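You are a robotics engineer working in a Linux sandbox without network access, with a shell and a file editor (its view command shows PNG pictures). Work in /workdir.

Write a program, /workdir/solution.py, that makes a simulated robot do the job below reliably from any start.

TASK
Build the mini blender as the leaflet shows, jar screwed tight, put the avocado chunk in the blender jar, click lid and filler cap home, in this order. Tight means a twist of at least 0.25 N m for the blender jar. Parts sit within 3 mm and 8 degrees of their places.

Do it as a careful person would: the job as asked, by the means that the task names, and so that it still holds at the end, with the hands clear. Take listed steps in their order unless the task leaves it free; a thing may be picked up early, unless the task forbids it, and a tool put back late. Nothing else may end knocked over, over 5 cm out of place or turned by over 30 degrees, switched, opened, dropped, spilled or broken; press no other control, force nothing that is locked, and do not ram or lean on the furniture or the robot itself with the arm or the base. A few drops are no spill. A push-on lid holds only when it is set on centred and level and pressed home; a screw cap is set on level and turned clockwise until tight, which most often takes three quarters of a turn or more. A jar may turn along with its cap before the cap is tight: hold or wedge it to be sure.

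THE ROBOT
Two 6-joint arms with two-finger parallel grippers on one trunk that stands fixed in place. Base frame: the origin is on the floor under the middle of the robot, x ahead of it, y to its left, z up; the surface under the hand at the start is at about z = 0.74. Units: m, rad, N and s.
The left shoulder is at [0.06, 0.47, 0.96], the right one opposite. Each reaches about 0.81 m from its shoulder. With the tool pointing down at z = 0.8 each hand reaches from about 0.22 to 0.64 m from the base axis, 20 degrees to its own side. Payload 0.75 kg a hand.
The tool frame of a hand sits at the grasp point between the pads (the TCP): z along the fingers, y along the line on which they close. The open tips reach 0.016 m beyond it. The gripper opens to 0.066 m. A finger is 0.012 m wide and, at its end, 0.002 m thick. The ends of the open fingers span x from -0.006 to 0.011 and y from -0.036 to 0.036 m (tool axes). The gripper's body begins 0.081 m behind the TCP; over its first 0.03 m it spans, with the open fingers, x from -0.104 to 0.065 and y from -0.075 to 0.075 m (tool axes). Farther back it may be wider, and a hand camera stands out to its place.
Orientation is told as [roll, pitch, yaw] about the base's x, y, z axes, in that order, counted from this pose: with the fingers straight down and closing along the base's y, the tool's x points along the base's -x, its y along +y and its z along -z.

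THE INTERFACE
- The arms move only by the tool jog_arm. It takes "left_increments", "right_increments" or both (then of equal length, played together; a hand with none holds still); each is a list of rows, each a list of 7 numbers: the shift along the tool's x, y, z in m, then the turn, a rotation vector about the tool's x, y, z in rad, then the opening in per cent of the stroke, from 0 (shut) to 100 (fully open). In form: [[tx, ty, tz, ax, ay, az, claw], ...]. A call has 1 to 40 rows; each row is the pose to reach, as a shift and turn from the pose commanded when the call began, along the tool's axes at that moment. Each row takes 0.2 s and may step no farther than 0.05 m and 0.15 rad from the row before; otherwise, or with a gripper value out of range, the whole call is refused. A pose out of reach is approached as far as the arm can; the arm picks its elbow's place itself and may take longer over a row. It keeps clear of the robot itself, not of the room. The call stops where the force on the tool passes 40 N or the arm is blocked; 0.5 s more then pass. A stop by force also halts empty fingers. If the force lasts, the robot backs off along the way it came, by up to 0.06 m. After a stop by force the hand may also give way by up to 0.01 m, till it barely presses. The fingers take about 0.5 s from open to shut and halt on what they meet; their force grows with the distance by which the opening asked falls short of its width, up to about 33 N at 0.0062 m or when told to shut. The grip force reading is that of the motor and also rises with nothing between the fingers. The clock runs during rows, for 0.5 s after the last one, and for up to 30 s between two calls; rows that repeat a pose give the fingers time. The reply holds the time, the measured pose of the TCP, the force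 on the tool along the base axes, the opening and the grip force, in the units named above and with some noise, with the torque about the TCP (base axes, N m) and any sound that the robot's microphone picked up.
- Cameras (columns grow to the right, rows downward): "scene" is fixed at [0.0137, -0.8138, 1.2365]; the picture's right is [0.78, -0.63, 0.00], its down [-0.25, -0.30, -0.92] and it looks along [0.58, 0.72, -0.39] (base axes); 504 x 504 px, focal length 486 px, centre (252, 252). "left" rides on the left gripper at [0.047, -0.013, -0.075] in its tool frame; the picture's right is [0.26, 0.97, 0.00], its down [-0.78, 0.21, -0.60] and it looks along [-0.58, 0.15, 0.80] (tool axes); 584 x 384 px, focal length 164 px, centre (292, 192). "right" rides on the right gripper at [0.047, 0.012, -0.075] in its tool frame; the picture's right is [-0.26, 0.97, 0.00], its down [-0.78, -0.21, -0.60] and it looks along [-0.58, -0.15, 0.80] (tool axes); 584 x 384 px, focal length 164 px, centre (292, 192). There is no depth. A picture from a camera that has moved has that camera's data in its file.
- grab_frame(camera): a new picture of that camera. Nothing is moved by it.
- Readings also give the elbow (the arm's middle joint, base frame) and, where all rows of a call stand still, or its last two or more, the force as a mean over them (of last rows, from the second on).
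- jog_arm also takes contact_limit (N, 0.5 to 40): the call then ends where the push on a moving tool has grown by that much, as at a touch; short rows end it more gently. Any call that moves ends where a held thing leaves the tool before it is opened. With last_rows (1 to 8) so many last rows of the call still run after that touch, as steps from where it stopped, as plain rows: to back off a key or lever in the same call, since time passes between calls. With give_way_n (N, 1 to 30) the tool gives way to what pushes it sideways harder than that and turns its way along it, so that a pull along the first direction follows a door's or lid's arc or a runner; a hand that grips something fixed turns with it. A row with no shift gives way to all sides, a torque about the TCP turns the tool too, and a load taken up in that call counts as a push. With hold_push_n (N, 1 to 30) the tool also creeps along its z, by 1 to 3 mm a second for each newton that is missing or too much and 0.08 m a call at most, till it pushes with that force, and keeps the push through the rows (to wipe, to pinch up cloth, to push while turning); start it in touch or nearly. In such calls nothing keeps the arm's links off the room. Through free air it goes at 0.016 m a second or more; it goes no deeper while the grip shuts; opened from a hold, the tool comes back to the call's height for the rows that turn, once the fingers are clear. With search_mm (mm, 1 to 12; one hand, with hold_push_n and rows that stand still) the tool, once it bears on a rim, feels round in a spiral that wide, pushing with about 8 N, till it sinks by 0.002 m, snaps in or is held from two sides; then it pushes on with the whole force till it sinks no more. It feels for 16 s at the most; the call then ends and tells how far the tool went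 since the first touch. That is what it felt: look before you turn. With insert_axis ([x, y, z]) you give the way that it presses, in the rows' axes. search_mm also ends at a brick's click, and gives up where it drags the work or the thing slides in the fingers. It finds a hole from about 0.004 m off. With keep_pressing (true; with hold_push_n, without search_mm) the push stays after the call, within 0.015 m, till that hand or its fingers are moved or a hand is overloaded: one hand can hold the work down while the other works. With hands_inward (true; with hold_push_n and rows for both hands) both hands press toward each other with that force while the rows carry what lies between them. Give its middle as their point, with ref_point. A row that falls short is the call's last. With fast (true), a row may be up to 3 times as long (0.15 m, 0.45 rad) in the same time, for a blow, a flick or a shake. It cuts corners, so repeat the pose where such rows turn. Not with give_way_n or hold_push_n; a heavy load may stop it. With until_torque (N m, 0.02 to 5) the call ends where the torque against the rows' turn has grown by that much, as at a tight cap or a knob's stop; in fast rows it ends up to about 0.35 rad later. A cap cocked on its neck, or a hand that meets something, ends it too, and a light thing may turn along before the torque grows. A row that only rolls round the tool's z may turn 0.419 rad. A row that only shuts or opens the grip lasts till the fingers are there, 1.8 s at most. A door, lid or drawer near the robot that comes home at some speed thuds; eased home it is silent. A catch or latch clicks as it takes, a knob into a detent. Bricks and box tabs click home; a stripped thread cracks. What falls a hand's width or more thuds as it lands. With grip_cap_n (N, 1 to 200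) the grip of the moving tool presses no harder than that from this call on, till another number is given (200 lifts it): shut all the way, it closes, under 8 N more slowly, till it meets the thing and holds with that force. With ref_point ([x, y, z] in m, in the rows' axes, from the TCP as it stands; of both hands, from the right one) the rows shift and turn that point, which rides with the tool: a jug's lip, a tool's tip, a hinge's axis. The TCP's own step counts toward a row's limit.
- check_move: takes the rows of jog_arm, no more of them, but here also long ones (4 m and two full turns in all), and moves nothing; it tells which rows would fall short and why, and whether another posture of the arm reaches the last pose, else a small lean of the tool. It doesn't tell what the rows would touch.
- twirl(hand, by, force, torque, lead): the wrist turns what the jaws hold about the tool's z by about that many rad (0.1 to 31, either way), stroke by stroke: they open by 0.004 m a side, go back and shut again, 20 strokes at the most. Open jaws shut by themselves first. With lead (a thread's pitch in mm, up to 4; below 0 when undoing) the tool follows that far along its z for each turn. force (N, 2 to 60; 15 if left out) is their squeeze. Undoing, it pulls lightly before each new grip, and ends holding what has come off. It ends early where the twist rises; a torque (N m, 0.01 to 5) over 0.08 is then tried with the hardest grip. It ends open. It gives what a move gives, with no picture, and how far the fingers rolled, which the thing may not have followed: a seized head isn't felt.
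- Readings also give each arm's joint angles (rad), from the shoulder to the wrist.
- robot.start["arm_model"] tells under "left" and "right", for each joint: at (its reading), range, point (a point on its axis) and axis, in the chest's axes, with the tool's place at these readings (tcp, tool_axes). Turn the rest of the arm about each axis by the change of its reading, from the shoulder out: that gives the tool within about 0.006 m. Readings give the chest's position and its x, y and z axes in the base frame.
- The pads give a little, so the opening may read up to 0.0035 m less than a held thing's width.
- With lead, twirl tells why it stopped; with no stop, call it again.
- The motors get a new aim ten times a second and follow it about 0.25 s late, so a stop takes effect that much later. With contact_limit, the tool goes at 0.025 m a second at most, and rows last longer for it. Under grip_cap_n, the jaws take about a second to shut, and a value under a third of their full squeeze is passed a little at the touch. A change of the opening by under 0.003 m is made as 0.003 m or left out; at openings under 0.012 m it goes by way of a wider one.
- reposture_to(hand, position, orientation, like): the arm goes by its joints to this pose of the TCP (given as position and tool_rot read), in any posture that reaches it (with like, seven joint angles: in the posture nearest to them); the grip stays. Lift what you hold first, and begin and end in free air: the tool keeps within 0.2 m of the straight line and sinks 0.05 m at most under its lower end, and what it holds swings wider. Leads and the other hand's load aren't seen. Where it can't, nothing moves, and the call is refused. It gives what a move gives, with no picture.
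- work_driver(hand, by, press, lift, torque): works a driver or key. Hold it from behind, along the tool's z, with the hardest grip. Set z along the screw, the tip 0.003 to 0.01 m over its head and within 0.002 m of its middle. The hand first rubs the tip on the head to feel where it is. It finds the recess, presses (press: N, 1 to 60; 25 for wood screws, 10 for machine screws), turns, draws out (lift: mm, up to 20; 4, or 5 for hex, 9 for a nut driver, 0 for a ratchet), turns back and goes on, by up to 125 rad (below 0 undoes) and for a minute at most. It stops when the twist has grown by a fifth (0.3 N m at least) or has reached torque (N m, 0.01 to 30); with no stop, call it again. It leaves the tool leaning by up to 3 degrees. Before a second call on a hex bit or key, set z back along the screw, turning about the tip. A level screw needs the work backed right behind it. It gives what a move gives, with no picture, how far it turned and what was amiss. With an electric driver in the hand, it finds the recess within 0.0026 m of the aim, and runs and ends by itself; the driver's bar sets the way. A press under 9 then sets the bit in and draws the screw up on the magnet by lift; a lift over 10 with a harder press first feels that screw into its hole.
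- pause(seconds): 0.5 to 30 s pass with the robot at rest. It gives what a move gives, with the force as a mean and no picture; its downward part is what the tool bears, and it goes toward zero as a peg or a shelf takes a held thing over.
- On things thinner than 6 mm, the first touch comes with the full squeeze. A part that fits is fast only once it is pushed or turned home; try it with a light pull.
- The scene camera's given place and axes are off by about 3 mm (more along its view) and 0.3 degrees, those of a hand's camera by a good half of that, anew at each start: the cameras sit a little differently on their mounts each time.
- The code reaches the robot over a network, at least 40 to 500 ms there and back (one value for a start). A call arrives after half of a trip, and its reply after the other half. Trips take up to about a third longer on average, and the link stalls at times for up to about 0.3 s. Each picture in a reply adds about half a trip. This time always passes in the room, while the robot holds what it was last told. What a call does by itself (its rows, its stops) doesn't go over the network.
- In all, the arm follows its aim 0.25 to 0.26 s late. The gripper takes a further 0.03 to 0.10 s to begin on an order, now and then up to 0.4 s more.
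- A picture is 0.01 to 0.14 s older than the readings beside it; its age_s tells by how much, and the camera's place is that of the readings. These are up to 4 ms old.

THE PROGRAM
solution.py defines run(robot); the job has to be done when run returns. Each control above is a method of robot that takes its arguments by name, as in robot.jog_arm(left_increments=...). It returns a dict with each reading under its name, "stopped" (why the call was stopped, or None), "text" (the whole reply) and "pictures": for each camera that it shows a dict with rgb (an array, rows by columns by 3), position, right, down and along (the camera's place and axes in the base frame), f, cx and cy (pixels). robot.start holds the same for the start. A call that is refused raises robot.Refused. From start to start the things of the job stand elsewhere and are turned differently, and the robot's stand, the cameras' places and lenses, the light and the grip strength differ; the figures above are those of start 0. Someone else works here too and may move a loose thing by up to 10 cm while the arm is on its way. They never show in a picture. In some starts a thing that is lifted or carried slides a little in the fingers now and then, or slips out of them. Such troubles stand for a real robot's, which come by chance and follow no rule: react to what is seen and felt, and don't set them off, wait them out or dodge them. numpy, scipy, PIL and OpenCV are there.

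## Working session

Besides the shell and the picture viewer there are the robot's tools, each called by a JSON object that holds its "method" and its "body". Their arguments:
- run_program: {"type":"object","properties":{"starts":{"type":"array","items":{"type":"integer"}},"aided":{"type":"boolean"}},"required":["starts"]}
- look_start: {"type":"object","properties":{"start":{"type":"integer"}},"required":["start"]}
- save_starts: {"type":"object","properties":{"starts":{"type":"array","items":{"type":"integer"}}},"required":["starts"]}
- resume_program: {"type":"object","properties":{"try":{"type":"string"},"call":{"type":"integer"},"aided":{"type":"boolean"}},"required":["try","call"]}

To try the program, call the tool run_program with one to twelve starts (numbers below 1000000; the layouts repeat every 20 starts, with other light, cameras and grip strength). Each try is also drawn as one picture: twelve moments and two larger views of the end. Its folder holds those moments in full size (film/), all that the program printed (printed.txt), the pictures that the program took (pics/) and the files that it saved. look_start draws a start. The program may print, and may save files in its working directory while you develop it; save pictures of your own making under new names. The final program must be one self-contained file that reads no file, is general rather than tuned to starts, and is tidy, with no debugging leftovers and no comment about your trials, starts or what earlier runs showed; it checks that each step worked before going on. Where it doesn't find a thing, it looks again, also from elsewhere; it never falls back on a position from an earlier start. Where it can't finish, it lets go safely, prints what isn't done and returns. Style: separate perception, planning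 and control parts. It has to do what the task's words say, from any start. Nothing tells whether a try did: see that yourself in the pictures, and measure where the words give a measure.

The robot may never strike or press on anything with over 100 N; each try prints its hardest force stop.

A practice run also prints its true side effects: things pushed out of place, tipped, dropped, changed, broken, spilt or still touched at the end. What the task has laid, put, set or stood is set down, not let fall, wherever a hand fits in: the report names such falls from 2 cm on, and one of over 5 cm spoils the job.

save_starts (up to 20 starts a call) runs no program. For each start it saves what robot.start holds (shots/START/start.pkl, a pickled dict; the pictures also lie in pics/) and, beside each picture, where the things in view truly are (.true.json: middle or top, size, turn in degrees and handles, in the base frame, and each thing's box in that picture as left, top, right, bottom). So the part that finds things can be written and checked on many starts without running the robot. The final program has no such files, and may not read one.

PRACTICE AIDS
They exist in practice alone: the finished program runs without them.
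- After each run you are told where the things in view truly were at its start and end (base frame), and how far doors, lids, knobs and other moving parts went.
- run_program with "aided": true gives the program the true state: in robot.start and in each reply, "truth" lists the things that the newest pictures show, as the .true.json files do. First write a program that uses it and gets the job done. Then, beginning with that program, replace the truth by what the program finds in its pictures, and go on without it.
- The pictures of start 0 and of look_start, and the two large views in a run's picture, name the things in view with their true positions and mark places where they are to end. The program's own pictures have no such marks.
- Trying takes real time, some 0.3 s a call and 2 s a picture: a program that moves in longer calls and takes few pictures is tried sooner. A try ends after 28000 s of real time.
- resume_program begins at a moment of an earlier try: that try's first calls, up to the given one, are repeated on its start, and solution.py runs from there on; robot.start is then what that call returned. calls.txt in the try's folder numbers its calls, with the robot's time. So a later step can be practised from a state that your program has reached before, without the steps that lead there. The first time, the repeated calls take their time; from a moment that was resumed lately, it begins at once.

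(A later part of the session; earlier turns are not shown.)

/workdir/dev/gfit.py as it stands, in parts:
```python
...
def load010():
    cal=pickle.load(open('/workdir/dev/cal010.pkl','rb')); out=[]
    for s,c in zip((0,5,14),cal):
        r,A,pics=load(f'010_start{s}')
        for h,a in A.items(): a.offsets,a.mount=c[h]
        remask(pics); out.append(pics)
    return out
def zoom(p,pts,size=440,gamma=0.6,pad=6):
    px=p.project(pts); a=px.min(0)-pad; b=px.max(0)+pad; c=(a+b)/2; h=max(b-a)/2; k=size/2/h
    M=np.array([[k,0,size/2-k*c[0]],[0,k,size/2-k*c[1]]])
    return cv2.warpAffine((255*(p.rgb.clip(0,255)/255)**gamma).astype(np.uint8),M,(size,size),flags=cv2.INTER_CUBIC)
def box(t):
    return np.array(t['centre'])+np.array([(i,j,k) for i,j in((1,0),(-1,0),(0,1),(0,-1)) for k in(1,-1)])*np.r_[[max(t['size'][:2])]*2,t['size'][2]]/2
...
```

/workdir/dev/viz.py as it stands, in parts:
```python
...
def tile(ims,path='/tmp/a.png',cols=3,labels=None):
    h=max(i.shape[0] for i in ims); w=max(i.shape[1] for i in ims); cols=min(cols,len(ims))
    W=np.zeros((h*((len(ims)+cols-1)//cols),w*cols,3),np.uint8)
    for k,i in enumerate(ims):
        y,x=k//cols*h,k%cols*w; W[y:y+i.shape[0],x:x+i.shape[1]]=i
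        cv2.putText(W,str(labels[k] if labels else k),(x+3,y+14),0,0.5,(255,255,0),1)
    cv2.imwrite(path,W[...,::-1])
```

```bash
cd /workdir; cat src/c_vision.py src/d_models.py; cat dev/build.py dev/viz.py dev/gfit.py
```

```text
# ======================================================================================
# Perception: pictures, outlines and fitting
# ======================================================================================

# Colour weights whose sum is higher on a thing of that tone than on what surrounds it.
TONES = {
    "dark": (-0.33, -0.34, -0.33), "light": (0.33, 0.34, 0.33), "red": (1.0, -0.6, -0.4),
    "lime": (0.0, 1.0, -1.0), "yellow": (0.3, 0.7, -1.0), "blue": (-1.0, 0.2, 0.8),
    "pink": (0.7, -1.0, 0.3), "unblue": (1.0, -0.2, -0.8), "any": (0.0, 0.0, 0.0),
}

# Convex pieces that cover the finger on the tool's +y side when it is shut (mm, tool axes).
FINGER_HULLS = [
    [(7.7, 0, 16), (-1.8, 0, 16), (7.6, 2.1, 17), (-1.8, 2.1, 17), (18.5, 5, -35), (18.5, 24, -35), (-26, 7, -52),
     (-26, 22, -52)],
    [(18.5, 5, -35), (25, 6, -44), (25, 6, -56), (18.5, 26, -35), (25, 36, -44), (25, 40, -56), (-26, 7, -52),
     (-21, 8, -70), (15, 8, -72), (15, 44, -72)],
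]


class Picture:
    """One picture of a hand camera with the joint readings and the opening that belong to it."""

    def __init__(self, data, arm):
        self.arm = arm
        self.rgb = cv2.GaussianBlur(np.asarray(data["rgb"], np.float32), (0, 0), 0.5)
        self.focal = data["f"]
        self.centre = np.array([data["cx"], data["cy"]]) - 0.5
        self.joints = arm.chain.blend(arm.joints, camera_pose(data) @ inverse(arm.told_mount))
        self.width = arm.width
        self.clear = np.ones(self.rgb.shape[:2], np.uint8)
        self._hide_hand()

    @property
    def tool(self):
        return self.arm.chain.pose(self.joints + self.arm.offsets)

    @property
    def pose(self):
        return self.tool @ self.arm.mount

    def pixels(self, points):
        """Where points given in the camera's axes show."""
        return self.centre + self.focal * points[..., :2] / np.maximum(points[..., 2:], 4 * MM)

    def project(self, points):
        return self.pixels(carry(inverse(self.pose), points))

    def on_level(self, pixels, height):
        """Where the rays through the pixels meet a level plane."""
        pose = self.pose
        pixels = np.reshape(pixels, (-1, 2))
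        rays = np.c_[(pixels - self.centre) / self.focal, np.ones(len(pixels))] @ pose[:3, :3].T
        return pose[:3, 3] + rays * ((height - pose[2, 3]) / np.minimum(rays[:, 2], -0.02))[:, None]

    def sample(self, pixels, image=None):
        image = self.rgb if image is None else image
        grid = np.asarray(pixels, np.float32).reshape(len(pixels), -1, 2)
        values = cv2.remap(image, grid[..., 0], grid[..., 1], cv2.INTER_LINEAR, borderMode=cv2.BORDER_REPLICATE)
        return values.reshape(np.shape(pixels)[:-1] + image.shape[2:])

    def shows(self, pixels):
        rows, columns = self.clear.shape
        at = np.rint(pixels).astype(int)
        inside = (at[..., 0] > 1) & (at[..., 0] < columns - 2) & (at[..., 1] > 1) & (at[..., 1] < rows - 2)
        return inside & (self.clear[at[..., 1].clip(0, rows - 1), at[..., 0].clip(0, columns - 1)] > 0)

    def hide(self, points, margin=2):
        """Leaves out the hull of points given in the camera's axes."""
        hull = cv2.convexHull(np.rint(self.pixels(points).clip(-3000, 3000)).astype(np.int32))
        cv2.fillConvexPoly(self.clear, hull, 0)
        cv2.polylines(self.clear, [hull], True, 0, 2 * margin)

    def _hide_hand(self):
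        for side in (1, -1):
            for hull in FINGER_HULLS:
                points = (np.array(hull) * MM + (0, self.width / 2, 0)) * (1, side, 1)
                self.hide(carry(inverse(self.arm.mount), points))
        self.clear[int(0.9 * len(self.clear)):] = 0


def camera_pose(data):
    axes = Rotation.from_matrix(np.c_[data["right"], data["down"], data["along"]]).as_matrix()
    return frame(data["position"], axes)


class Solid:
    """A profile swept round a rectangle, or round a point (all in mm).

    The profile lists (offset, height, tone) up the outside and down the inside; a tone belongs to the face
    that begins at its corner, and faces without one give no edges. Creases lists the corners whose edge
    counts even where both of its faces show.
    """

    CELL = 0.25 * MM

    def __init__(self, profile, half=(0, 0), at=(0, 0, 0), yaw=0.0, creases=(), spacing=1.2, opaque=True):
        self.profile = np.array([corner[:2] for corner in profile], float) * MM
        self.tones = [corner[2] for corner in profile]
        self.half = np.array(half, float) * MM
        self.pose = upright(*(np.array(at, float) * MM), yaw)
        self.creases = creases
        self.spacing = spacing * MM
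        self.opaque = opaque
        along = unit(np.roll(self.profile, -1, 0) - self.profile)
        self.along = along
        self.normals = np.c_[along[:, 1], -along[:, 0]]
        self.convex = np.sum(np.roll(self.normals, 1, 0) * along, 1) < 0
        self.core, self.outward = self._path()
        self.low = self.profile[:, 1].min() - self.CELL
        cells = np.rint((self.profile - (0, self.low)) / self.CELL).astype(np.int32)
        table = np.zeros((cells[:, 1].max() + 3, cells[:, 0].max() + 3), np.uint8)
        cv2.fillPoly(table, [cells], 1)
        self.table = cv2.erode(table, np.ones((5, 5), np.uint8))

    def _path(self):
        steps = int(np.clip(np.pi / 2 * self.profile[:, 0].max() / self.spacing, 4, 30))
        corners = self.half * np.array([(1, 1), (-1, 1), (-1, -1), (1, -1)])
        core, angles = [], []
        for k, corner in enumerate(corners):
            core += [corner] * steps
            angles += list((k + (np.arange(steps) + 0.5) / steps) * np.pi / 2)
            side = corners[(k + 1) % 4] - corner
            count = int(np.linalg.norm(side) / self.spacing)
            core += [corner + side * (i + 0.5) / count for i in range(count)]
            angles += [(k + 1) * np.pi / 2] * count
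        return np.array(core), np.c_[np.cos(angles), np.sin(angles)]

    def _ring(self, corner):
        offset, height = self.profile[corner % len(self.profile)]
        return np.c_[self.core + offset * self.outward, np.full(len(self.core), height)]

    def _direction(self, vector):
        return np.c_[vector[0] * self.outward, np.full(len(self.core), vector[1])]

    def corners(self):
        return carry(self.pose, np.vstack([self._ring(i)[::3] for i in range(len(self.profile))]))

    def contains(self, points):
        local = carry(inverse(self.pose), points)
        offset = np.linalg.norm(np.maximum(np.abs(local[..., :2]) - self.half, 0), axis=-1)
        rows = np.rint((local[..., 2] - self.low) / self.CELL).astype(int).clip(0, self.table.shape[0] - 1)
        columns = np.rint(offset / self.CELL).astype(int).clip(0, self.table.shape[1] - 1)
        return self.table[rows, columns] > 0

    def edges(self, eye):
        """Rows of point, step to the next point, direction out of the toned face, and tone weights."""
        eye = carry(inverse(self.pose), eye)
        rings = [self._ring(i) for i in range(len(self.profile) + 1)]
        faces = [self._direction(normal) for normal in self.normals]
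        facing = [np.sum(face * (eye - ring), 1) for face, ring in zip(faces, rings)]
        rows = [np.zeros((0, 12))]

        def add(points, steps, out, weights):
            rows.append(np.c_[points, steps, out, np.tile(weights, (len(points), 1))])

        for i, tone in enumerate(self.tones):
            ring, before = rings[i], self.tones[i - 1]
            steps = (np.roll(ring, -1, 0) - np.roll(ring, 1, 0)) / 2
            front, front_before = facing[i] > 0, facing[i - 1] > 0
            if self.convex[i] and self.profile[i, 0] > 0:
                for chosen, shown in ((front & ~front_before, tone), (front_before & ~front, before)):
                    if shown:
                        add(ring[chosen], steps[chosen], (faces[i] + faces[i - 1])[chosen], TONES[shown])
            if i in self.creases:
                chosen = front & front_before
                weights = np.subtract(TONES[before or "any"], TONES[tone or "any"])
                add(ring[chosen], steps[chosen], self._direction(self.along[i])[chosen], weights)
            if tone and self.normals[i, 0] > 0.1:
                for k in np.nonzero(front != np.roll(front, 1))[0]:
                    share = facing[i][k] / (facing[i][k] - facing[i][k - 1])
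                    low, high = (r[k] + share * (r[k - 1] - r[k]) for r in (ring, rings[i + 1]))
                    count = max(1, int(np.linalg.norm(high - low) / self.spacing))
                    points = low + np.outer((np.arange(count) + 0.5) / count, high - low)
                    add(points, np.tile((high - low) / count, (count, 1)), np.tile(faces[i][k], (count, 1)),
                        TONES[tone])
        rows = np.vstack(rows)
        axes = self.pose[:3, :3].T
        return np.c_[carry(self.pose, rows[:, :3]), rows[:, 3:6] @ axes, rows[:, 6:9] @ axes, rows[:, 9:]]


class Stroke:
    """A straight edge (mm) with a toned face on the side away from `out`."""

    opaque = False

    def __init__(self, start, end, out, tone, count=30):
        start, end = np.array(start, float) * MM, np.array(end, float) * MM
        points = start + np.outer((np.arange(count) + 0.5) / count, end - start)
        self.rows = np.c_[points, np.tile(np.r_[(end - start) / count, out, TONES[tone]], (count, 1))]

    def corners(self):
        return self.rows[:, :3]

    def edges(self, eye):
        return self.rows


def visible_edges(shape, eye, screens=()):
    """The edges of a list of solids that neither they nor the screens hide from the eye."""
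    rows = np.vstack([solid.edges(eye) for solid in shape])
    depths = np.r_[np.arange(1, 20, 1.0), np.arange(20, 90, 2.5)] * MM
    rays = rows[:, None, :3] + unit(eye - rows[:, :3])[:, None] * depths[:, None]
    hidden = np.zeros(len(rows), bool)
    for solid in [*shape, *screens]:
        if solid.opaque:
            hidden |= solid.contains(rays).any(1)
    return rows[~hidden]


def edge_strength(colours, weights, gap):
    """The step of each row of colours in its tone, as a share of the brightness there."""
    steps = colours[:, :-gap] - colours[:, gap:]
    toned = np.einsum("ijk,ik->ij", steps, weights)
    plain = np.linalg.norm(steps, axis=2) / np.sqrt(3)
    return np.where(np.abs(weights).sum(1, keepdims=True) > 0, toned, plain)


class Sighting:
    """A shape in a picture; `place` maps the unknowns of a fit to the shape's pose in the camera's axes."""

    def __init__(self, picture, shape, place, screens=(), masked=True, jitter=(0.25 * MM, 0.06 * DEG)):
        self.picture, self.shape, self.place = picture, shape, place
        self.screens, self.masked = screens, masked
        self.firmness = np.diag(np.repeat(jitter, 3) ** -2.0)

    def outline(self, pose):
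        """Points, pixels, outward normals, tone weights and shares of the edges that should show."""
        picture = self.picture
        rows = visible_edges(self.shape, inverse(pose)[:3, 3], self.screens)
        points = carry(pose, rows[:, :3])
        pixels = picture.pixels(points)
        steps = picture.pixels(points + rows[:, 3:6] @ pose[:3, :3].T) - pixels
        normals = unit(steps[:, ::-1] * (1, -1))
        out = picture.pixels(points + MM * rows[:, 6:9] @ pose[:3, :3].T) - pixels
        normals *= np.sign(np.sum(normals * out, 1))[:, None]
        keep = (points[:, 2] > 15 * MM) & (np.linalg.norm(points, axis=1) < 0.5)
        if self.masked:
            keep &= picture.shows(pixels)
        shares = np.minimum(np.linalg.norm(steps, axis=1) / 2.5, 1)
        return rows[keep, :3], pixels[keep], normals[keep], rows[keep, 9:], shares[keep]

    def match(self, pose, reach):
        """Looks for each edge across its expected place."""
        self.points, pixels, self.normals, weights, self.shares = self.outline(pose)
        self.found, self.trust = pixels, np.zeros(len(pixels))
        if not len(pixels):
            return
        stride = 0.5 if reach < 9 else 1.0
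        gap = 3
        count = int(np.ceil(reach / stride)) + 2
        across = (np.arange(2 * count + gap + 1) - count - gap / 2) * stride
        lines = pixels[:, None] + self.normals[:, None] * across[:, None]
        colours = self.picture.sample(lines)
        strength = edge_strength(colours, weights, gap)
        offsets = across[:-gap] + gap * stride / 2
        peak = np.zeros(strength.shape, bool)
        peak[:, 1:-1] = (strength[:, 1:-1] >= strength[:, :-2]) & (strength[:, 1:-1] > strength[:, 2:])
        if self.masked:
            shown = self.picture.shows(lines)
            peak &= shown[:, :-gap] & shown[:, gap:]
        merit = np.where(peak, strength, 0) * np.exp(-0.5 * (offsets / reach) ** 2)
        best = merit.argmax(1).clip(1, len(offsets) - 2)
        index = np.arange(len(best))
        before, top, after = (strength[index, best + k] for k in (-1, 0, 1))
        fraction = (0.5 * (after - before) / np.maximum(2 * top - before - after, 1e-6)).clip(-1, 1)
        self.found = pixels + self.normals * (offsets[best] + fraction * stride)[:, None]
        contrast = top / (6 + 0.08 * colours[index, best + 1].mean(1))
        self.trust = np.where(merit[index, best] > 0, np.clip(contrast - 0.25, 0, 1), 0)

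    def misses(self, pose):
        return np.sum((self.picture.pixels(carry(pose, self.points)) - self.found) * self.normals, 1)

    def equations(self, pose, spread):
        """Normal equations for a twist of the shape, softened by the jitter of the picture's pose."""
        points = carry(pose, self.points)
        scale = self.picture.focal / points[:, 2:]
        slope = scale * np.c_[self.normals, -np.sum(self.normals * points[:, :2], 1) / points[:, 2]]
        slope = np.c_[slope, np.cross(points - pose[:3, 3], slope)]
        misses = self.misses(pose)
        weights = self.shares * self.trust / (1 + (misses / spread) ** 2) ** 2 / max(spread, 0.6) ** 2
        matrix, vector = slope.T @ (slope * weights[:, None]), slope.T @ (weights * misses)
        soften = self.firmness @ np.linalg.inv(matrix + self.firmness)
        return soften @ matrix, soften @ vector


class Fit:
    """Adjusts unknowns, each expected within its spread of zero, until the outlines lie on the pictures' edges."""

    def __init__(self, sightings, spreads, reaches=(6, 4, 2.5, 1.5)):
        spreads = np.array(spreads, float)
        scaled = np.zeros(len(spreads))
        for reach in reaches:
            slopes = []
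            for sighting in sightings:
                pose = sighting.place(scaled * spreads)
                sighting.match(pose, reach)
                slopes.append(np.array([twist_between(pose, sighting.place((scaled + step) * spreads))
                                        for step in 1e-3 * np.eye(len(spreads))]).T / 1e-3)
            for spread in (reach, 0.7 * reach, 0.5 * reach, 0.5 * reach):
                matrix, vector = np.eye(len(spreads)), scaled.copy()
                for sighting, slope in zip(sightings, slopes):
                    own_matrix, own_vector = sighting.equations(sighting.place(scaled * spreads), spread)
                    matrix += slope.T @ own_matrix @ slope
                    vector += slope.T @ own_vector
                scaled -= np.linalg.solve(matrix, vector)
        self.sightings = sightings
        self.values = scaled * spreads
        self.doubts = np.sqrt(np.diag(np.linalg.inv(matrix))) * spreads
        self.expected = sum(s.shares.sum() for s in sightings)
        self.matched = sum(np.sum(s.shares * np.minimum(2 * s.trust, 1) * (np.abs(s.misses(s.place(self.values))) < 1))
                           for s in sightings)
        self.support = self.matched / max(self.expected, 1.0)


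# ======================================================================================
# Perception: what the things look like (mm; each stands on the origin of its own frame)
# ======================================================================================

def finger_strokes(width):
    """The straight stretches of the fingers' outline, in the tool's axes."""
    edges = [((8.5, 3.85, 13.1), (16.9, 20.6, -27.4), (1, 1, 0), 30),
             ((-3.33, 0.65, 11.0), (-22.4, 5.85, -42.2), (-1, -1, 0), 40),
             ((5.3, 0.22, 15.9), (0.6, 0.14, 15.7), (0, -1, 1), 4)]
    shift = np.array([0, width / 2 / MM, 0])
    return [Stroke((start + shift) * side, (end + shift) * side, out * side, "dark", count)
            for side in np.array([(1, 1, 1), (1, -1, 1)]) for start, end, out, count in edges]


def tray_shape(tone, rim):
    return [Solid([(13.5, 3, tone), (15, rim, tone), (12, rim, None), (0, 3, None)], half=(120, 100), spacing=4,
                  opaque=False)]


TRAYS = {"blue": tray_shape("blue", 11.7), "pink": tray_shape("pink", 9.7)}
import sys,glob
parts=sorted(glob.glob('/workdir/src/[a-y]_*.py'))
txt=''.join(open(p).read() for p in parts)
open('/workdir/dev/lib.py','w').write(txt)
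if len(sys.argv)>1:
    extra=''.join('\n\n'+open(p).read() for p in sys.argv[1:] if p!='final')
    open('/workdir/solution.py','w').write(txt+extra)
import numpy as np, cv2
def overlay(fit_or_sightings, values=None, scale=3, crop=None, gamma=0.7, pad=25, found=True):
    ss=getattr(fit_or_sightings,'sightings',fit_or_sightings)
    values=getattr(fit_or_sightings,'values',values)
    by={}
    for s in ss: by.setdefault(id(s.picture),[]).append(s)
    out=[]
    for L in by.values():
        p=L[0].picture; im=(255*(p.rgb.clip(0,255)/255)**gamma).astype(np.uint8)
        O=[s.outline(s.place(values)) for s in L]; px=np.vstack([o[1] for o in O])
        if crop is None:
            if not len(px): continue
            a=np.maximum(px.min(0)-pad,0).astype(int); b=np.minimum(px.max(0)+pad,[584,384]).astype(int)
        else: a=np.array(crop[:2]); b=np.array(crop[2:])
        if (b<=a).any(): continue
        sc=scale if scale<20 else scale/max(b-a)
        im=cv2.resize(im[a[1]:b[1],a[0]:b[0]],None,fx=sc,fy=sc,interpolation=cv2.INTER_CUBIC)
        cl=cv2.resize(p.clear[a[1]:b[1],a[0]:b[0]],(im.shape[1],im.shape[0]),interpolation=cv2.INTER_NEAREST)
        im[cv2.morphologyEx(cl,cv2.MORPH_GRADIENT,np.ones((2,2),np.uint8))>0]=(0,200,255)
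        for s,o in zip(L,O):
            for u in o[1]: cv2.circle(im,tuple(np.rint(((u-a+0.5)*sc-0.5)).astype(int)),1,(255,0,255),-1)
            if found and hasattr(s,'found'):
                for u,t in zip(s.found,s.trust):
                    if t>0.3:
                        c=np.rint((u-a+0.5)*sc-0.5).astype(int)
                        if 0<=c[0]<im.shape[1] and 0<=c[1]<im.shape[0]: im[c[1],c[0]]=(0,255,0)
        out.append(im)
    return out
def tile(ims,path='/tmp/a.png',cols=3,labels=None):
    h=max(i.shape[0] for i in ims); w=max(i.shape[1] for i in ims); cols=min(cols,len(ims))
    W=np.zeros((h*((len(ims)+cols-1)//cols),w*cols,3),np.uint8)
    for k,i in enumerate(ims):
        y,x=k//cols*h,k%cols*w; W[y:y+i.shape[0],x:x+i.shape[1]]=i
        cv2.putText(W,str(labels[k] if labels else k),(x+3,y+14),0,0.5,(255,255,0),1)
    cv2.imwrite(path,W[...,::-1])
import sys; sys.path.insert(0,'/workdir/dev')
from lib import *; from viz import *
import pickle
np.set_printoptions(precision=2,suppress=True,linewidth=220)
class R: pass
def load(run):
    r=R(); r.start,P,*_=pickle.load(open(f'/workdir/runs/{run}/log.pkl','rb'))
    A={h:Arm(r,h) for h in ('left','right')}; pics=[]
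    for h,a in A.items():
        p=Picture(r.start['pictures'][h],a); p.tag='start'; p.data=(r.start['pictures'][h],r.start); p.truth={t['name']:t for t in r.start.get('truth',[]) if 'centre' in t}; pics.append(p)
    for tag,h,d,rep,tr in P:
        A[h]._read(rep); p=Picture(d,A[h]); p.tag=tag; p.truth=tr; p.data=(d,rep); pics.append(p)
    return r,A,pics
def remask(pics):
    for p in pics: p.clear[:]=1; p._hide_hand()
def shapefit(groups,make,g0,sd,iters=4,reaches=(3,2,1.5),verbose=True):
    """groups: list of (function(shapes)->sightings, spreads); make(g)->shapes. Returns geometry, fits."""
    g=np.array(g0,float); sd=np.array(sd,float); n=len(g)
    for it in range(iters):
        H=np.diag(1/sd**2); b=(g-g0)/sd**2; fits=[]; med=[]
        sh=make(g); alt=[make(g+0.2*np.eye(n)[k]) for k in range(n)]
        for mk,spreads in groups:
            ss=mk(sh); f=Fit(ss,spreads,reaches if it else (6,4)+tuple(reaches)); fits.append(f); spreads=np.array(spreads,float); m=len(spreads)
            sa=[mk(a) for a in alt]; A=np.zeros((n+m,n+m)); c=np.zeros(n+m); A[n:,n:]=np.eye(m); c[n:]=f.values/spreads
            for i,s in enumerate(ss):
                T=s.place(f.values); s.match(T,reaches[-1])
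                if len(s.points)<3: continue
                r=s.misses(T); px=s.picture.pixels(carry(T,s.points)); J=np.zeros((len(r),n+m+6))
                for k in range(n):
                    if sa[k][i].shape is s.shape or isinstance(s.shape[0],Stroke) and len(s.shape)==6: continue
                    o=sa[k][i].outline(T)
                    if not len(o[1]): continue
                    d=np.linalg.norm(px[:,None]-o[1][None],axis=2)+5*(1-s.normals@o[2].T); j=d.argmin(1)
                    J[:,k]=np.where(d.min(1)<1.5,np.sum((o[1][j]-px)*s.normals,1)/0.2,0)
                for k in range(m): J[:,n+k]=(s.misses(s.place(f.values+1e-3*spreads*np.eye(m)[k]))-r)/1e-3
                js=np.diag(s.firmness)**-0.5
                for k in range(6): J[:,n+m+k]=(s.misses(nudged(T,1e-2*js*np.eye(6)[k]))-r)/1e-2
                w=s.shares*s.trust/(1+r**2)**2/0.36; M=J.T@(J*w[:,None]); v=J.T@(w*r); M[-6:,-6:]+=np.eye(6)
                K=M[:-6,-6:]@np.linalg.inv(M[-6:,-6:]); A+=M[:-6,:-6]-K@M[-6:,:-6]; c+=v[:-6]-K@v[-6:]; med+=list(np.abs(r[s.trust>0.3]))
            K=A[:n,n:]@np.linalg.inv(A[n:,n:]); H+=A[:n,:n]-K@A[n:,:n]; b+=c[:n]-K@c[n:]
        g=g-np.linalg.solve(H,b)
        if verbose: print('med %.3f sup %.2f'%(np.median(med),np.mean([f.support for f in fits])),g,flush=True)
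    if verbose: print('sd',np.sqrt(np.diag(np.linalg.inv(H))))
    return g,fits
def cal_group(A,pics,T,sel):
    arms=list(A.values()); tr=[upright(*T[k+' drying tray']['centre'][:2],TABLE_Z,(T[k+' drying tray']['yaw']+90)*DEG) for k in('blue','pink')]
    state=[(a.offsets.copy(),a.mount.copy()) for a in arms]
    def mount(x,i): return nudged(state[i][1],x[12*i+6:12*i+12])
    def cam(x,p):
        i=arms.index(p.arm); return p.arm.chain.pose(p.joints+state[i][0]+x[12*i:12*i+6])@mount(x,i)
    def tray(x,k): return nudged(tr[k],np.r_[x[24+3*k:26+3*k],0,0,0,x[26+3*k]])
    def mk(shapes):
        ss=[]
        for p in pics:
            if not sel(p): continue
            for k in range(2): ss.append(Sighting(p,shapes[k],lambda x,p=p,k=k:inverse(cam(x,p))@tray(x,k)))
        for i,a in enumerate(arms):
            for p in [p for p in pics if p.arm is a][:3]: ss.append(Sighting(p,finger_strokes(p.width),lambda x,i=i:inverse(mount(x,i)),masked=False,jitter=(0.1*MM,0.02*DEG)))
        return ss
    def apply(x):
        for i,a in enumerate(arms): a.offsets=state[i][0]+x[12*i:12*i+6]; a.mount=mount(x,i)
        remask(pics)
    one=[.01,.01,.01,.04,.04,.06]+[2.5*MM]*3+[0.2*DEG]*3
    return mk,one*2+[.5*MM,.5*MM,.4*DEG]*2,apply
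def load010():
    cal=pickle.load(open('/workdir/dev/cal010.pkl','rb')); out=[]
    for s,c in zip((0,5,14),cal):
        r,A,pics=load(f'010_start{s}')
        for h,a in A.items(): a.offsets,a.mount=c[h]
        remask(pics); out.append(pics)
    return out
def zoom(p,pts,size=440,gamma=0.6,pad=6):
    px=p.project(pts); a=px.min(0)-pad; b=px.max(0)+pad; c=(a+b)/2; h=max(b-a)/2; k=size/2/h
    M=np.array([[k,0,size/2-k*c[0]],[0,k,size/2-k*c[1]]])
    return cv2.warpAffine((255*(p.rgb.clip(0,255)/255)**gamma).astype(np.uint8),M,(size,size),flags=cv2.INTER_CUBIC)
def box(t):
    return np.array(t['centre'])+np.array([(i,j,k) for i,j in((1,0),(-1,0),(0,1),(0,-1)) for k in(1,-1)])*np.r_[[max(t['size'][:2])]*2,t['size'][2]]/2
def obj_group(ps,T0,spreads=(2*MM,2*MM,0.2*MM,0.05*DEG,0.05*DEG,2*DEG),jit=(0.4*MM,0.1*DEG)):
    cams=[inverse(p.pose) for p in ps]
    return (lambda shape:[Sighting(p,shape,lambda x,c=c:c@nudged(T0,x),jitter=jit) for p,c in zip(ps,cams)]),spreads
```

View /workdir/start0/pics/000_scene.png

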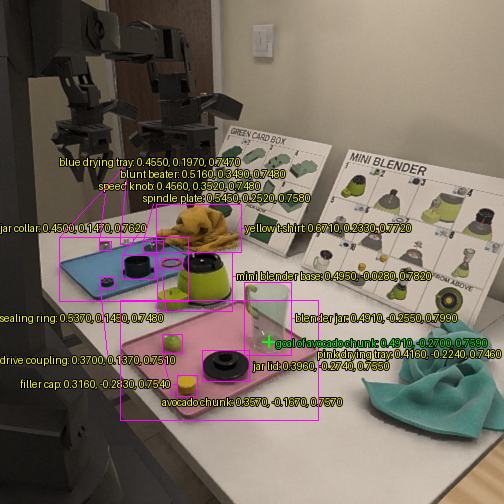

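```bash
cd /workdir; cat dev/x_common.py dev/x1.py dev/x2.py; cat /tmp/g.py; cat shots/0/pics/*scene*.true.json | head -c 5000
```

```text
import pickle
np.set_printoptions(precision=1,suppress=True,linewidth=200)
PICS=[]
def truth_of(rep): return {t['name']:t for t in rep.get('truth',[]) if 'centre' in t}
def snap(arm,tag):
    rep=arm.robot.grab_frame(camera=arm.side); d=rep['pictures'][arm.side]
    PICS.append((tag,arm.side,d,arm.reply,truth_of(rep))); p=Picture(d,arm); p.truth=truth_of(rep); return p
def dump(robot): pickle.dump((robot.start,PICS,TRACE,LAGS),open('log.pkl','wb'))
def radial(arm,p): d=np.asarray(p)-arm.chain.shoulder; return np.arctan2(d[1],d[0])
def reachable(arm,p,dyaw=0,tilt=0):
    for t in range(tilt,60,5):
        T=frame(p,tool_axes(radial(arm,p),t*DEG)@turn((0,0,-dyaw*DEG)))
        if arm.chain.stretch(T)<0.588 and arm.chain.posture(T) is not None: return T
def run(robot):
    A={h:Arm(robot,h) for h in ('left','right')}
    T=truth_of(robot.start); b=np.array(T['mini blender base']['centre'])
    try:
        for h,a in A.items():
            a.anchor()
        def park(a): a.swing(frame(a.chain.shoulder+(0.3,0,0.0),tool_axes(0,0)))
        park(A['right'])
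        for h,names in (('left',['drive coupling','jar collar','sealing ring','spindle plate','blunt beater','speed knob']),('right',['filler cap','jar lid','avocado chunk','blender jar'])):
            a=A[h]; tray=np.array(T[('blue' if h=='left' else 'pink')+' drying tray']['centre'])
            hz=0.0 if h=='left' else 0.03
            for d,dy,tl in [((0.04,0,0.19),0,0),((0.05,0.05,0.16),50,15),((0,-0.06,0.17),-60,0),((-0.05,0,0.13),100,0),((0.07,0,0.13),-110,10),((-0.08,0.03,0.2),0,30),((0,0,0.14),150,0)]:
                P=reachable(a,tray+d+(0,0,hz),dy,tl)
                if P is None: continue
                a.swing(P); snap(a,'tray')
            for n in names:
                if n not in T: continue
                c=np.array(T[n]['centre']); top=T[n]['foot_top_z'][1]
                for dz,dy,tl in [(0.04,0,0),(0.03,70,0),(0.03,-80,0),(0.035,0,25)]:
                    P=reachable(a,np.r_[c[:2],max(top+dz,0.80 if h=='left' else 0.8)],dy,tl)
                    if P is None: continue
                    if dz==0.04:
                        a.move(raised(a.pose,max(0,max(0.86,P[2,3])-a.pose[2,3])))
                        a.swing(raised(P,0.03))
                    n0=len(TRACE); a.swing(P,tries=4); print(n,len(TRACE)-n0,twist_between(a.pose,P)*1000,a.bands.T.ravel()*1000); snap(a,n)
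            a.move(raised(a.pose,max(0,0.9-a.pose[2,3])))
            for d,dy,tl in [((0.021,0,0.93),0,0),((-0.05,0,0.88),-50,0),((0.021,0,0.87),0,0),((0.021,0,0.87),60,0),((0.021,0,0.87),-70,0),((-0.06,0,0.86),0,0),((0.021,0,0.92),150,0)]:
                P=reachable(a,np.r_[b[:2],0]+d,dy*(-1 if h=='left' else 1),tl)
                if P is None: continue
                a.swing(P); snap(a,'base')
            a.move(raised(a.pose,0.03)); park(a)
    finally: dump(robot)
def run(robot):
    a=Arm(robot,'left'); a.anchor()
    np.set_printoptions(formatter={'float':lambda v:'%5.1f'%v})
    raw=lambda:np.array(a.reply['left_joint angles'])[Chain.JOINTS]
    try:
        a.swing(frame((0.40,0.1,0.9),tool_axes(-0.8,10*DEG)))
        q0=a.joints.copy(); r0=raw(); a0=a.aim.copy(); c=a.joints+a.bands.mean(0)
        def step(d,mode):
            aim=c+np.array(d)*1e-3
            if mode=='rep':
                a.aim=aim; pose=a.chain.pose(aim)
                a._read(robot.reposture_to(hand='left',position=pose[:3,3].tolist(),orientation=Rotation.from_matrix(pose[:3,:3]@FINGERS_DOWN).as_euler('xyz').tolist(),like=np.insert(aim,2,0).tolist()))
            elif mode=='wig': a.play([aim+[0,0,0,0,0,0.1],aim,aim])
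            else: a.play([aim]*2)
            t=np.r_[a.force,a.torque]; tau=a.chain.jacobian(a.joints).T@t
            print(mode,np.array(d,int),'raw',1000*(raw()-r0),'tau/k',-1000*tau/JOINT_STIFFNESS,'dp',1000*(a.pose[:3,3]-a.chain.pose(q0)[:3,3]),a.reply['time_s'])
        for mode in ('rep','wig'):
          for j,rng in ((0,8),(2,16),(4,12)):
            s=2 if j!=2 else 4
            for v in list(np.arange(0,rng+1,s))+list(np.arange(rng-s,-rng-1,-s)):
                d=np.zeros(6); d[j]=v; step(d,mode)
    finally: dump(robot)
import sys; sys.path.insert(0,'/workdir/dev')
from gfit import *
D=load010()
def base(g):
    rf,hf,r0,r1,r2,r3,r4,z4,r5,z5,ro,zt,ri,hx,hy,hr,hz,sx,sz,sr,mz,mr=g
    return [Solid([(0,0,None),(rf,0,'dark'),(rf,hf,'dark'),(r0,hf+.01,'lime'),(r1,20,'lime'),(r2,36,'lime'),(r3,52,'lime'),(r4,z4,'dark'),(r5,z5,'dark'),(ro,z5+0.01,'dark'),(ro,zt,'dark'),(ri,zt,None),(ri,z5,None),(0,z5,None)],creases=(3,7),spacing=2.5),
      Solid([(0,1,None),(hr,1,'lime'),(hr,hz,'lime'),(0,hz,None)],half=((hx-40)/2-hr,hy-hr),at=(-(hx+40)/2,0,0),spacing=2),
      Solid([(0,hz,None),(sr,hz,None),(sr,sz,'unlime'),(0,sz,None)],at=(-sx,0,0)),
      Solid([(0,z5,None),(mr,z5,None),(mr,mz,'light'),(0,mz,None)])]
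TONES['unlime']=(0,-1,1)
G=[]
for pics in D:
    for h in('left','right'):
        ps=[p for p in pics if p.tag=='base' and p.arm.side==h]; c=ps[0].truth['mini blender base']['centre']
        G.append(obj_group(ps,upright(c[0]+0.021,c[1],TABLE_Z)))
g0=[60,4,58,57,54,49,43,68,40,77,38,84,30.2,102,25,12,27,76,35,2.6,84,2.8]
g,fits=shapefit(G,base,g0,[1,2,2,3,3,3,3,4,3,3,2,1,1,2,2,3,4,2,3,1,2,1],iters=5)
for f in fits: print(f.values[:3]/MM,f.values[5]/DEG,f.support)
ims=overlay(fits[2],scale=580,pad=8)[:6]+overlay(fits[3],scale=580,pad=8)[:3]; tile(ims,cols=3)
{"time_s": 0.0, "things": [{"name": "jar collar", "centre": [0.45, 0.147, 0.762], "size": [0.074, 0.059, 0.035], "yaw": -30.0, "tilt": 0, "foot_top_z": [0.744, 0.78], "box": [122, 255, 155, 279]}, {"name": "spindle plate", "centre": [0.545, 0.252, 0.758], "size": [0.05, 0.05, 0.026], "yaw": -70.0, "tilt": 0, "foot_top_z": [0.745, 0.772], "box": [143, 240, 163, 252]}, {"name": "sealing ring", "centre": [0.537, 0.145, 0.748], "size": [0.05, 0.05, 0.005], "yaw": -90.0, "tilt": 0, "foot_top_z": [0.745, 0.75], "box": [161, 258, 182, 268]}, {"name": "drive coupling", "centre": [0.37, 0.137, 0.751], "size": [0.028, 0.027, 0.014], "yaw": -90.0, "tilt": 0, "foot_top_z": [0.744, 0.758], "box": [100, 277, 114, 288]}, {"name": "speed knob", "centre": [0.456, 0.352, 0.748], "size": [0.03, 0.03, 0.016], "yaw": -93.0, "tilt": 0, "foot_top_z": [0.74, 0.756], "box": [99, 241, 111, 250]}, {"name": "blunt beater", "centre": [0.516, 0.349, 0.748], "size": [0.035, 0.035, 0.016], "yaw": -112.0, "tilt": 0, "foot_top_z": [0.74, 0.756], "box": [120, 237, 133, 244]}, {"name": "blender jar", "centre": [0.491, -0.255, 0.799], "size": [0.104, 0.072, 0.11], "yaw": -91.0, "tilt": 0, "foot_top_z": [0.744, 0.854], "box": [244, 282, 291, 355]}, {"name":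 "avocado chunk", "centre": [0.357, -0.167, 0.757], "size": [0.038, 0.03, 0.027], "yaw": 114.0, "tilt": 0, "foot_top_z": [0.744, 0.771], "box": [162, 334, 182, 353]}, {"name": "blender jar", "top": [0.491, -0.27, 0.759], "size": [0.048, 0.048], "yaw": 89.0}, {"name": "jar lid", "centre": [0.396, -0.274, 0.755], "size": [0.077, 0.077, 0.023], "yaw": -91.0, "tilt": 0, "foot_top_z": [0.744, 0.767], "box": [202, 350, 249, 381]}, {"name": "filler cap", "centre": [0.316, -0.283, 0.754], "size": [0.03, 0.03, 0.02], "yaw": -91.0, "tilt": 0, "foot_top_z": [0.744, 0.764], "box": [177, 375, 197, 396]}, {"name": "pink drying tray", "centre": [0.416, -0.224, 0.746], "size": [0.23, 0.27, 0.012], "yaw": -91.0, "tilt": 0, "foot_top_z": [0.74, 0.752], "box": [120, 300, 318, 420]}, {"name": "blue drying tray", "centre": [0.455, 0.197, 0.747], "size": [0.23, 0.27, 0.012], "yaw": -90.0, "tilt": 0, "foot_top_z": [0.74, 0.754], "box": [59, 237, 188, 301]}, {"name": "mini blender base", "centre": [0.495, -0.028, 0.782], "size": [0.12, 0.162, 0.084], "yaw": -90.0, "tilt": 0, "foot_top_z": [0.74, 0.824], "box": [157, 252, 232, 311]}, {"name": "yellow t-shirt", "centre": [0.671, 0.233, 0.772], "corners": [[0.573, 0.277, 0.741], [0.743, 0.133, 0.743], [0.773, 0.182, 0.744], [0.625, 0.351, 0.748]], "top_z": 0.85, "own_corners": [[0.751, 0.237, 0.741], [0.679, 0.229, 0.741], [0.623, 0.331, 0.741], [0.727, 0.156, 0.741]], "lies_open": 0.21, "neck": [0.588, 0.256, 0.746], "box": [156, 204, 241, 252]}]}
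```

```bash
cd /workdir; python3 dev/build.py; cat > /tmp/v.py <<'E'
import sys; sys.path.insert(0,'/workdir/dev')
from gfit import *
G=load010()
for pics in G:
    print([(i,p.tag[:8],p.arm.side[0]) for i,p in enumerate(pics)])
E
python3 /tmp/v.py
```

```text
[(0, 'start', 'l'), (1, 'start', 'r'), (2, 'tray', 'l'), (3, 'tray', 'l'), (4, 'tray', 'l'), (5, 'tray', 'l'), (6, 'tray', 'l'), (7, 'tray', 'l'), (8, 'tray', 'l'), (9, 'drive co', 'l'), (10, 'drive co', 'l'), (11, 'drive co', 'l'), (12, 'jar coll', 'l'), (13, 'jar coll', 'l'), (14, 'jar coll', 'l'), (15, 'jar coll', 'l'), (16, 'sealing ', 'l'), (17, 'sealing ', 'l'), (18, 'sealing ', 'l'), (19, 'sealing ', 'l'), (20, 'spindle ', 'l'), (21, 'spindle ', 'l'), (22, 'spindle ', 'l'), (23, 'spindle ', 'l'), (24, 'blunt be', 'l'), (25, 'blunt be', 'l'), (26, 'blunt be', 'l'), (27, 'blunt be', 'l'), (28, 'speed kn', 'l'), (29, 'speed kn', 'l'), (30, 'speed kn', 'l'), (31, 'base', 'l'), (32, 'base', 'l'), (33, 'base', 'l'), (34, 'base', 'l'), (35, 'base', 'l'), (36, 'base', 'l'), (37, 'base', 'l'), (38, 'tray', 'r'), (39, 'tray', 'r'), (40, 'tray', 'r'), (41, 'tray', 'r'), (42, 'tray', 'r'), (43, 'tray', 'r'), (44, 'tray', 'r'), (45, 'filler c', 'r'), (46, 'filler c', 'r'), (47, 'filler c', 'r'), (48, 'jar lid', 'r'), (49, 'jar lid', 'r'), (50, 'jar lid', 'r'), (51, 'avocado ', 'r'), (52, 'avocado ', 'r'), (53, 'avocado ', 'r'), (54, 'blender ', 'r'), (55, 'blender ', 'r'), (56, 'blender ', 'r'), (57, 'blender ', 'r'), (58, 'base', 'r'), (59, 'base', 'r'), (60, 'base', 'r'), (61, 'base', 'r'), (62, 'base', 'r'), (63, 'base', 'r'), (64, 'base', 'r')]
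[(0, 'start', 'l'), (1, 'start', 'r'), (2, 'tray', 'l'), (3, 'tray', 'l'), (4, 'tray', 'l'), (5, 'tray', 'l'), (6, 'tray', 'l'), (7, 'tray', 'l'), (8, 'tray', 'l'), (9, 'drive co', 'l'), (10, 'drive co', 'l'), (11, 'drive co', 'l'), (12, 'jar coll', 'l'), (13, 'jar coll', 'l'), (14, 'jar coll', 'l'), (15, 'sealing ', 'l'), (16, 'sealing ', 'l'), (17, 'sealing ', 'l'), (18, 'sealing ', 'l'), (19, 'spindle ', 'l'), (20, 'spindle ', 'l'), (21, 'spindle ', 'l'), (22, 'blunt be', 'l'), (23, 'blunt be', 'l'), (24, 'blunt be', 'l'), (25, 'speed kn', 'l'), (26, 'speed kn', 'l'), (27, 'speed kn', 'l'), (28, 'base', 'l'), (29, 'base', 'l'), (30, 'base', 'l'), (31, 'base', 'l'), (32, 'base', 'l'), (33, 'base', 'l'), (34, 'base', 'l'), (35, 'tray', 'r'), (36, 'tray', 'r'), (37, 'tray', 'r'), (38, 'tray', 'r'), (39, 'tray', 'r'), (40, 'tray', 'r'), (41, 'tray', 'r'), (42, 'filler c', 'r'), (43, 'filler c', 'r'), (44, 'filler c', 'r'), (45, 'jar lid', 'r'), (46, 'jar lid', 'r'), (47, 'jar lid', 'r'), (48, 'avocado ', 'r'), (49, 'avocado ', 'r'), (50, 'avocado ', 'r'), (51, 'avocado ', 'r'), (52, 'blender ', 'r'), (53, 'blender ', 'r'), (54, 'blender ', 'r'), (55, 'blender ', 'r'), (56, 'base', 'r'), (57, 'base', 'r'), (58, 'base', 'r'), (59, 'base', 'r'), (60, 'base', 'r'), (61, 'base', 'r'), (62, 'base', 'r')]
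[(0, 'start', 'l'), (1, 'start', 'r'), (2, 'tray', 'l'), (3, 'tray', 'l'), (4, 'tray', 'l'), (5, 'tray', 'l'), (6, 'tray', 'l'), (7, 'tray', 'l'), (8, 'tray', 'l'), (9, 'drive co', 'l'), (10, 'drive co', 'l'), (11, 'drive co', 'l'), (12, 'jar coll', 'l'), (13, 'jar coll', 'l'), (14, 'jar coll', 'l'), (15, 'sealing ', 'l'), (16, 'sealing ', 'l'), (17, 'sealing ', 'l'), (18, 'sealing ', 'l'), (19, 'spindle ', 'l'), (20, 'spindle ', 'l'), (21, 'spindle ', 'l'), (22, 'spindle ', 'l'), (23, 'blunt be', 'l'), (24, 'blunt be', 'l'), (25, 'blunt be', 'l'), (26, 'speed kn', 'l'), (27, 'speed kn', 'l'), (28, 'speed kn', 'l'), (29, 'base', 'l'), (30, 'base', 'l'), (31, 'base', 'l'), (32, 'base', 'l'), (33, 'base', 'l'), (34, 'base', 'l'), (35, 'base', 'l'), (36, 'tray', 'r'), (37, 'tray', 'r'), (38, 'tray', 'r'), (39, 'tray', 'r'), (40, 'tray', 'r'), (41, 'tray', 'r'), (42, 'tray', 'r'), (43, 'filler c', 'r'), (44, 'filler c', 'r'), (45, 'filler c', 'r'), (46, 'jar lid', 'r'), (47, 'jar lid', 'r'), (48, 'jar lid', 'r'), (49, 'jar lid', 'r'), (50, 'avocado ', 'r'), (51, 'avocado ', 'r'), (52, 'avocado ', 'r'), (53, 'avocado ', 'r'), (54, 'blender ', 'r'), (55, 'blender ', 'r'), (56, 'blender ', 'r'), (57, 'blender ', 'r'), (58, 'base', 'r'), (59, 'base', 'r'), (60, 'base', 'r'), (61, 'base', 'r'), (62, 'base', 'r'), (63, 'base', 'r'), (64, 'base', 'r')]
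```

```bash
cd /workdir; cat > /tmp/v.py <<'E'
import sys; sys.path.insert(0,'/workdir/dev')
from gfit import *
G=load010()
names=sys.argv[1:]
ims=[]
for n in names:
    L=[zoom(p,box(p.truth[n]),size=260) for pics in G for p in pics if p.tag==n and n in p.truth]
    ims+=(L[0::2]+L[1::2])[:6]
tile(ims,cols=6)
E
python3 /tmp/v.py 'drive coupling' 'jar collar' 'sealing ring' 'spindle plate' 'blunt beater' 'speed knob'
```

```text
(no output)
```

View /tmp/a.png

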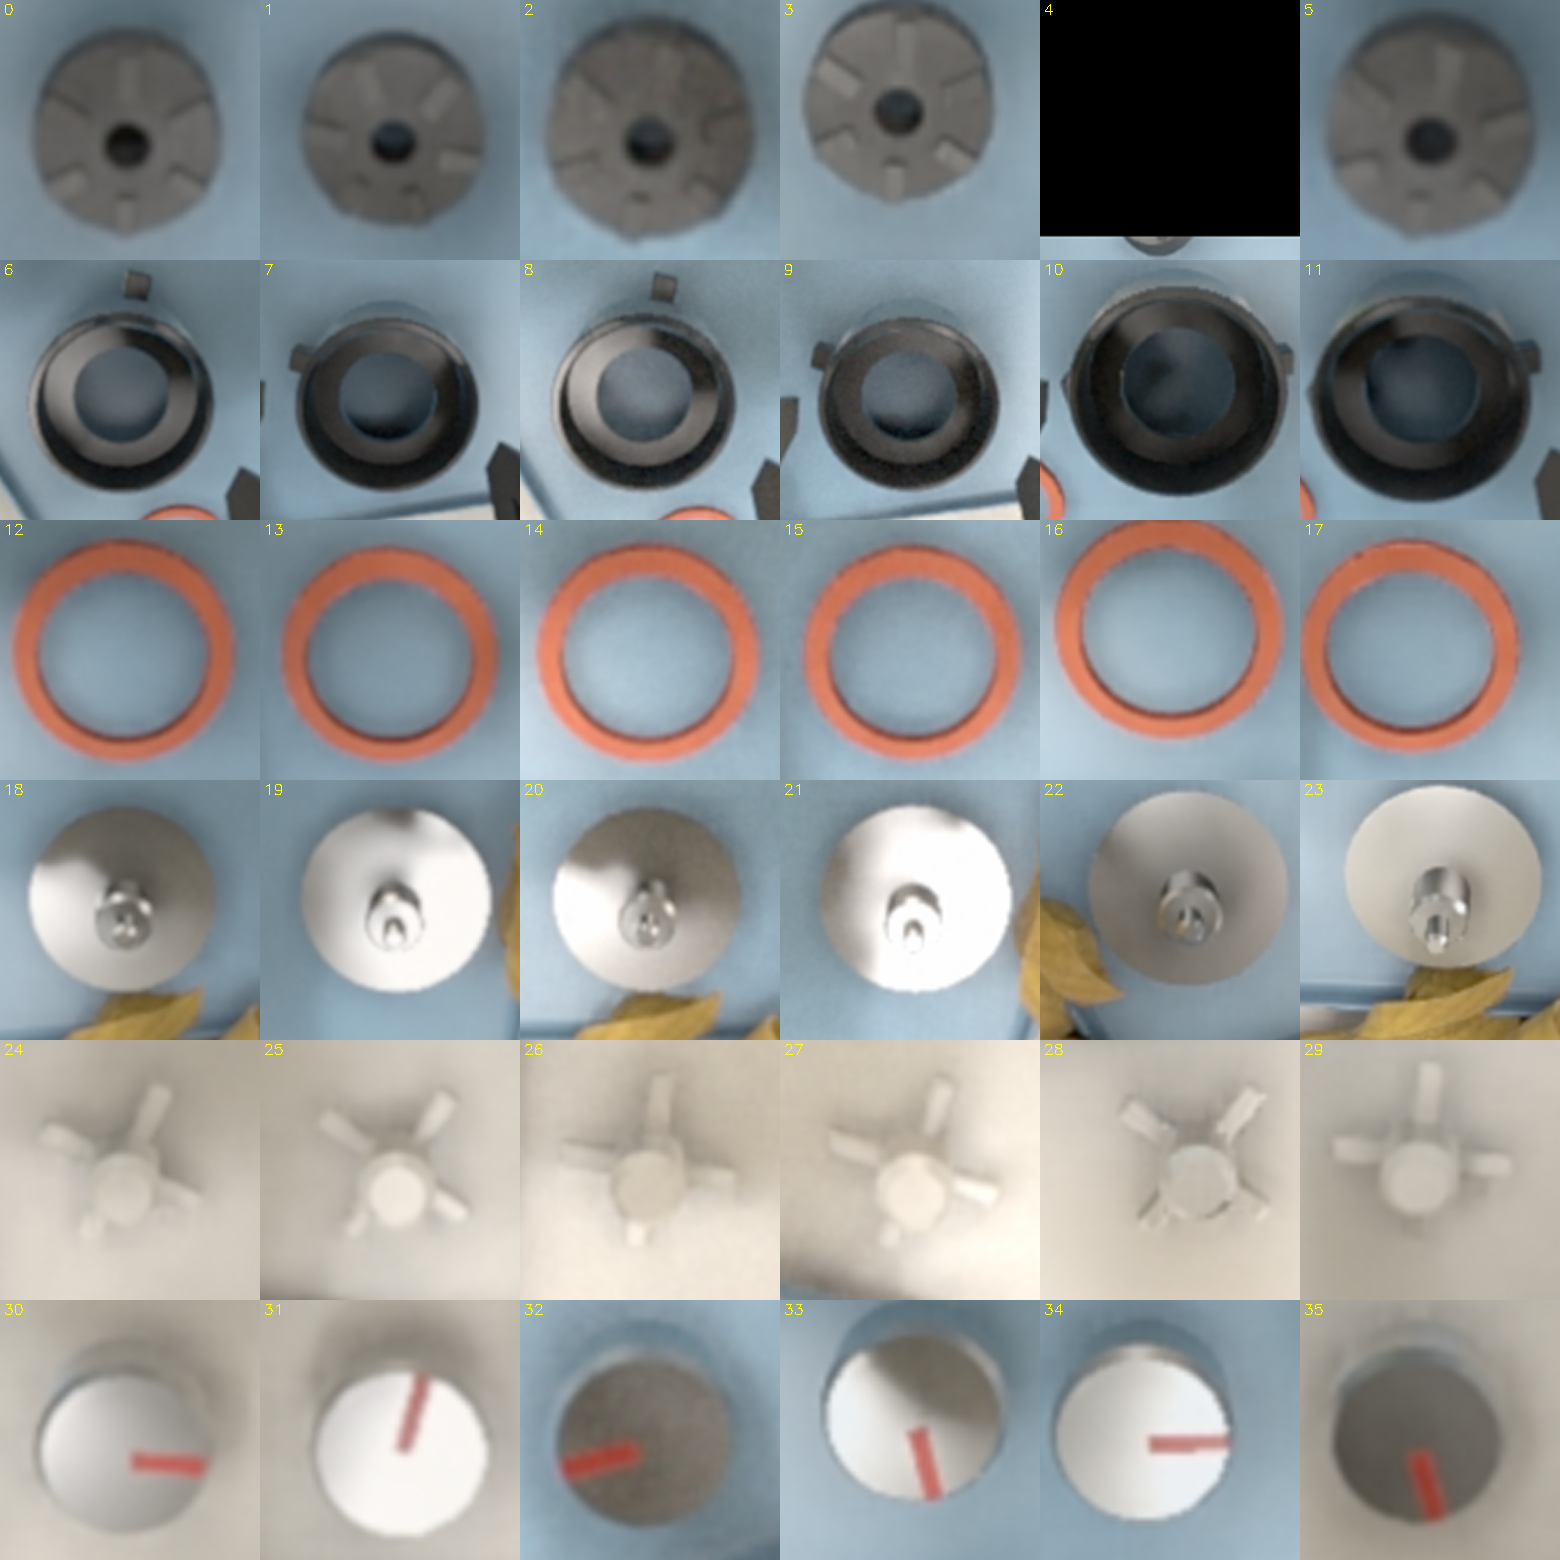

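```bash
cd /workdir; python3 /tmp/v.py 'filler cap' 'jar lid' 'avocado chunk' 'blender jar'
```

```text
(no output)
```

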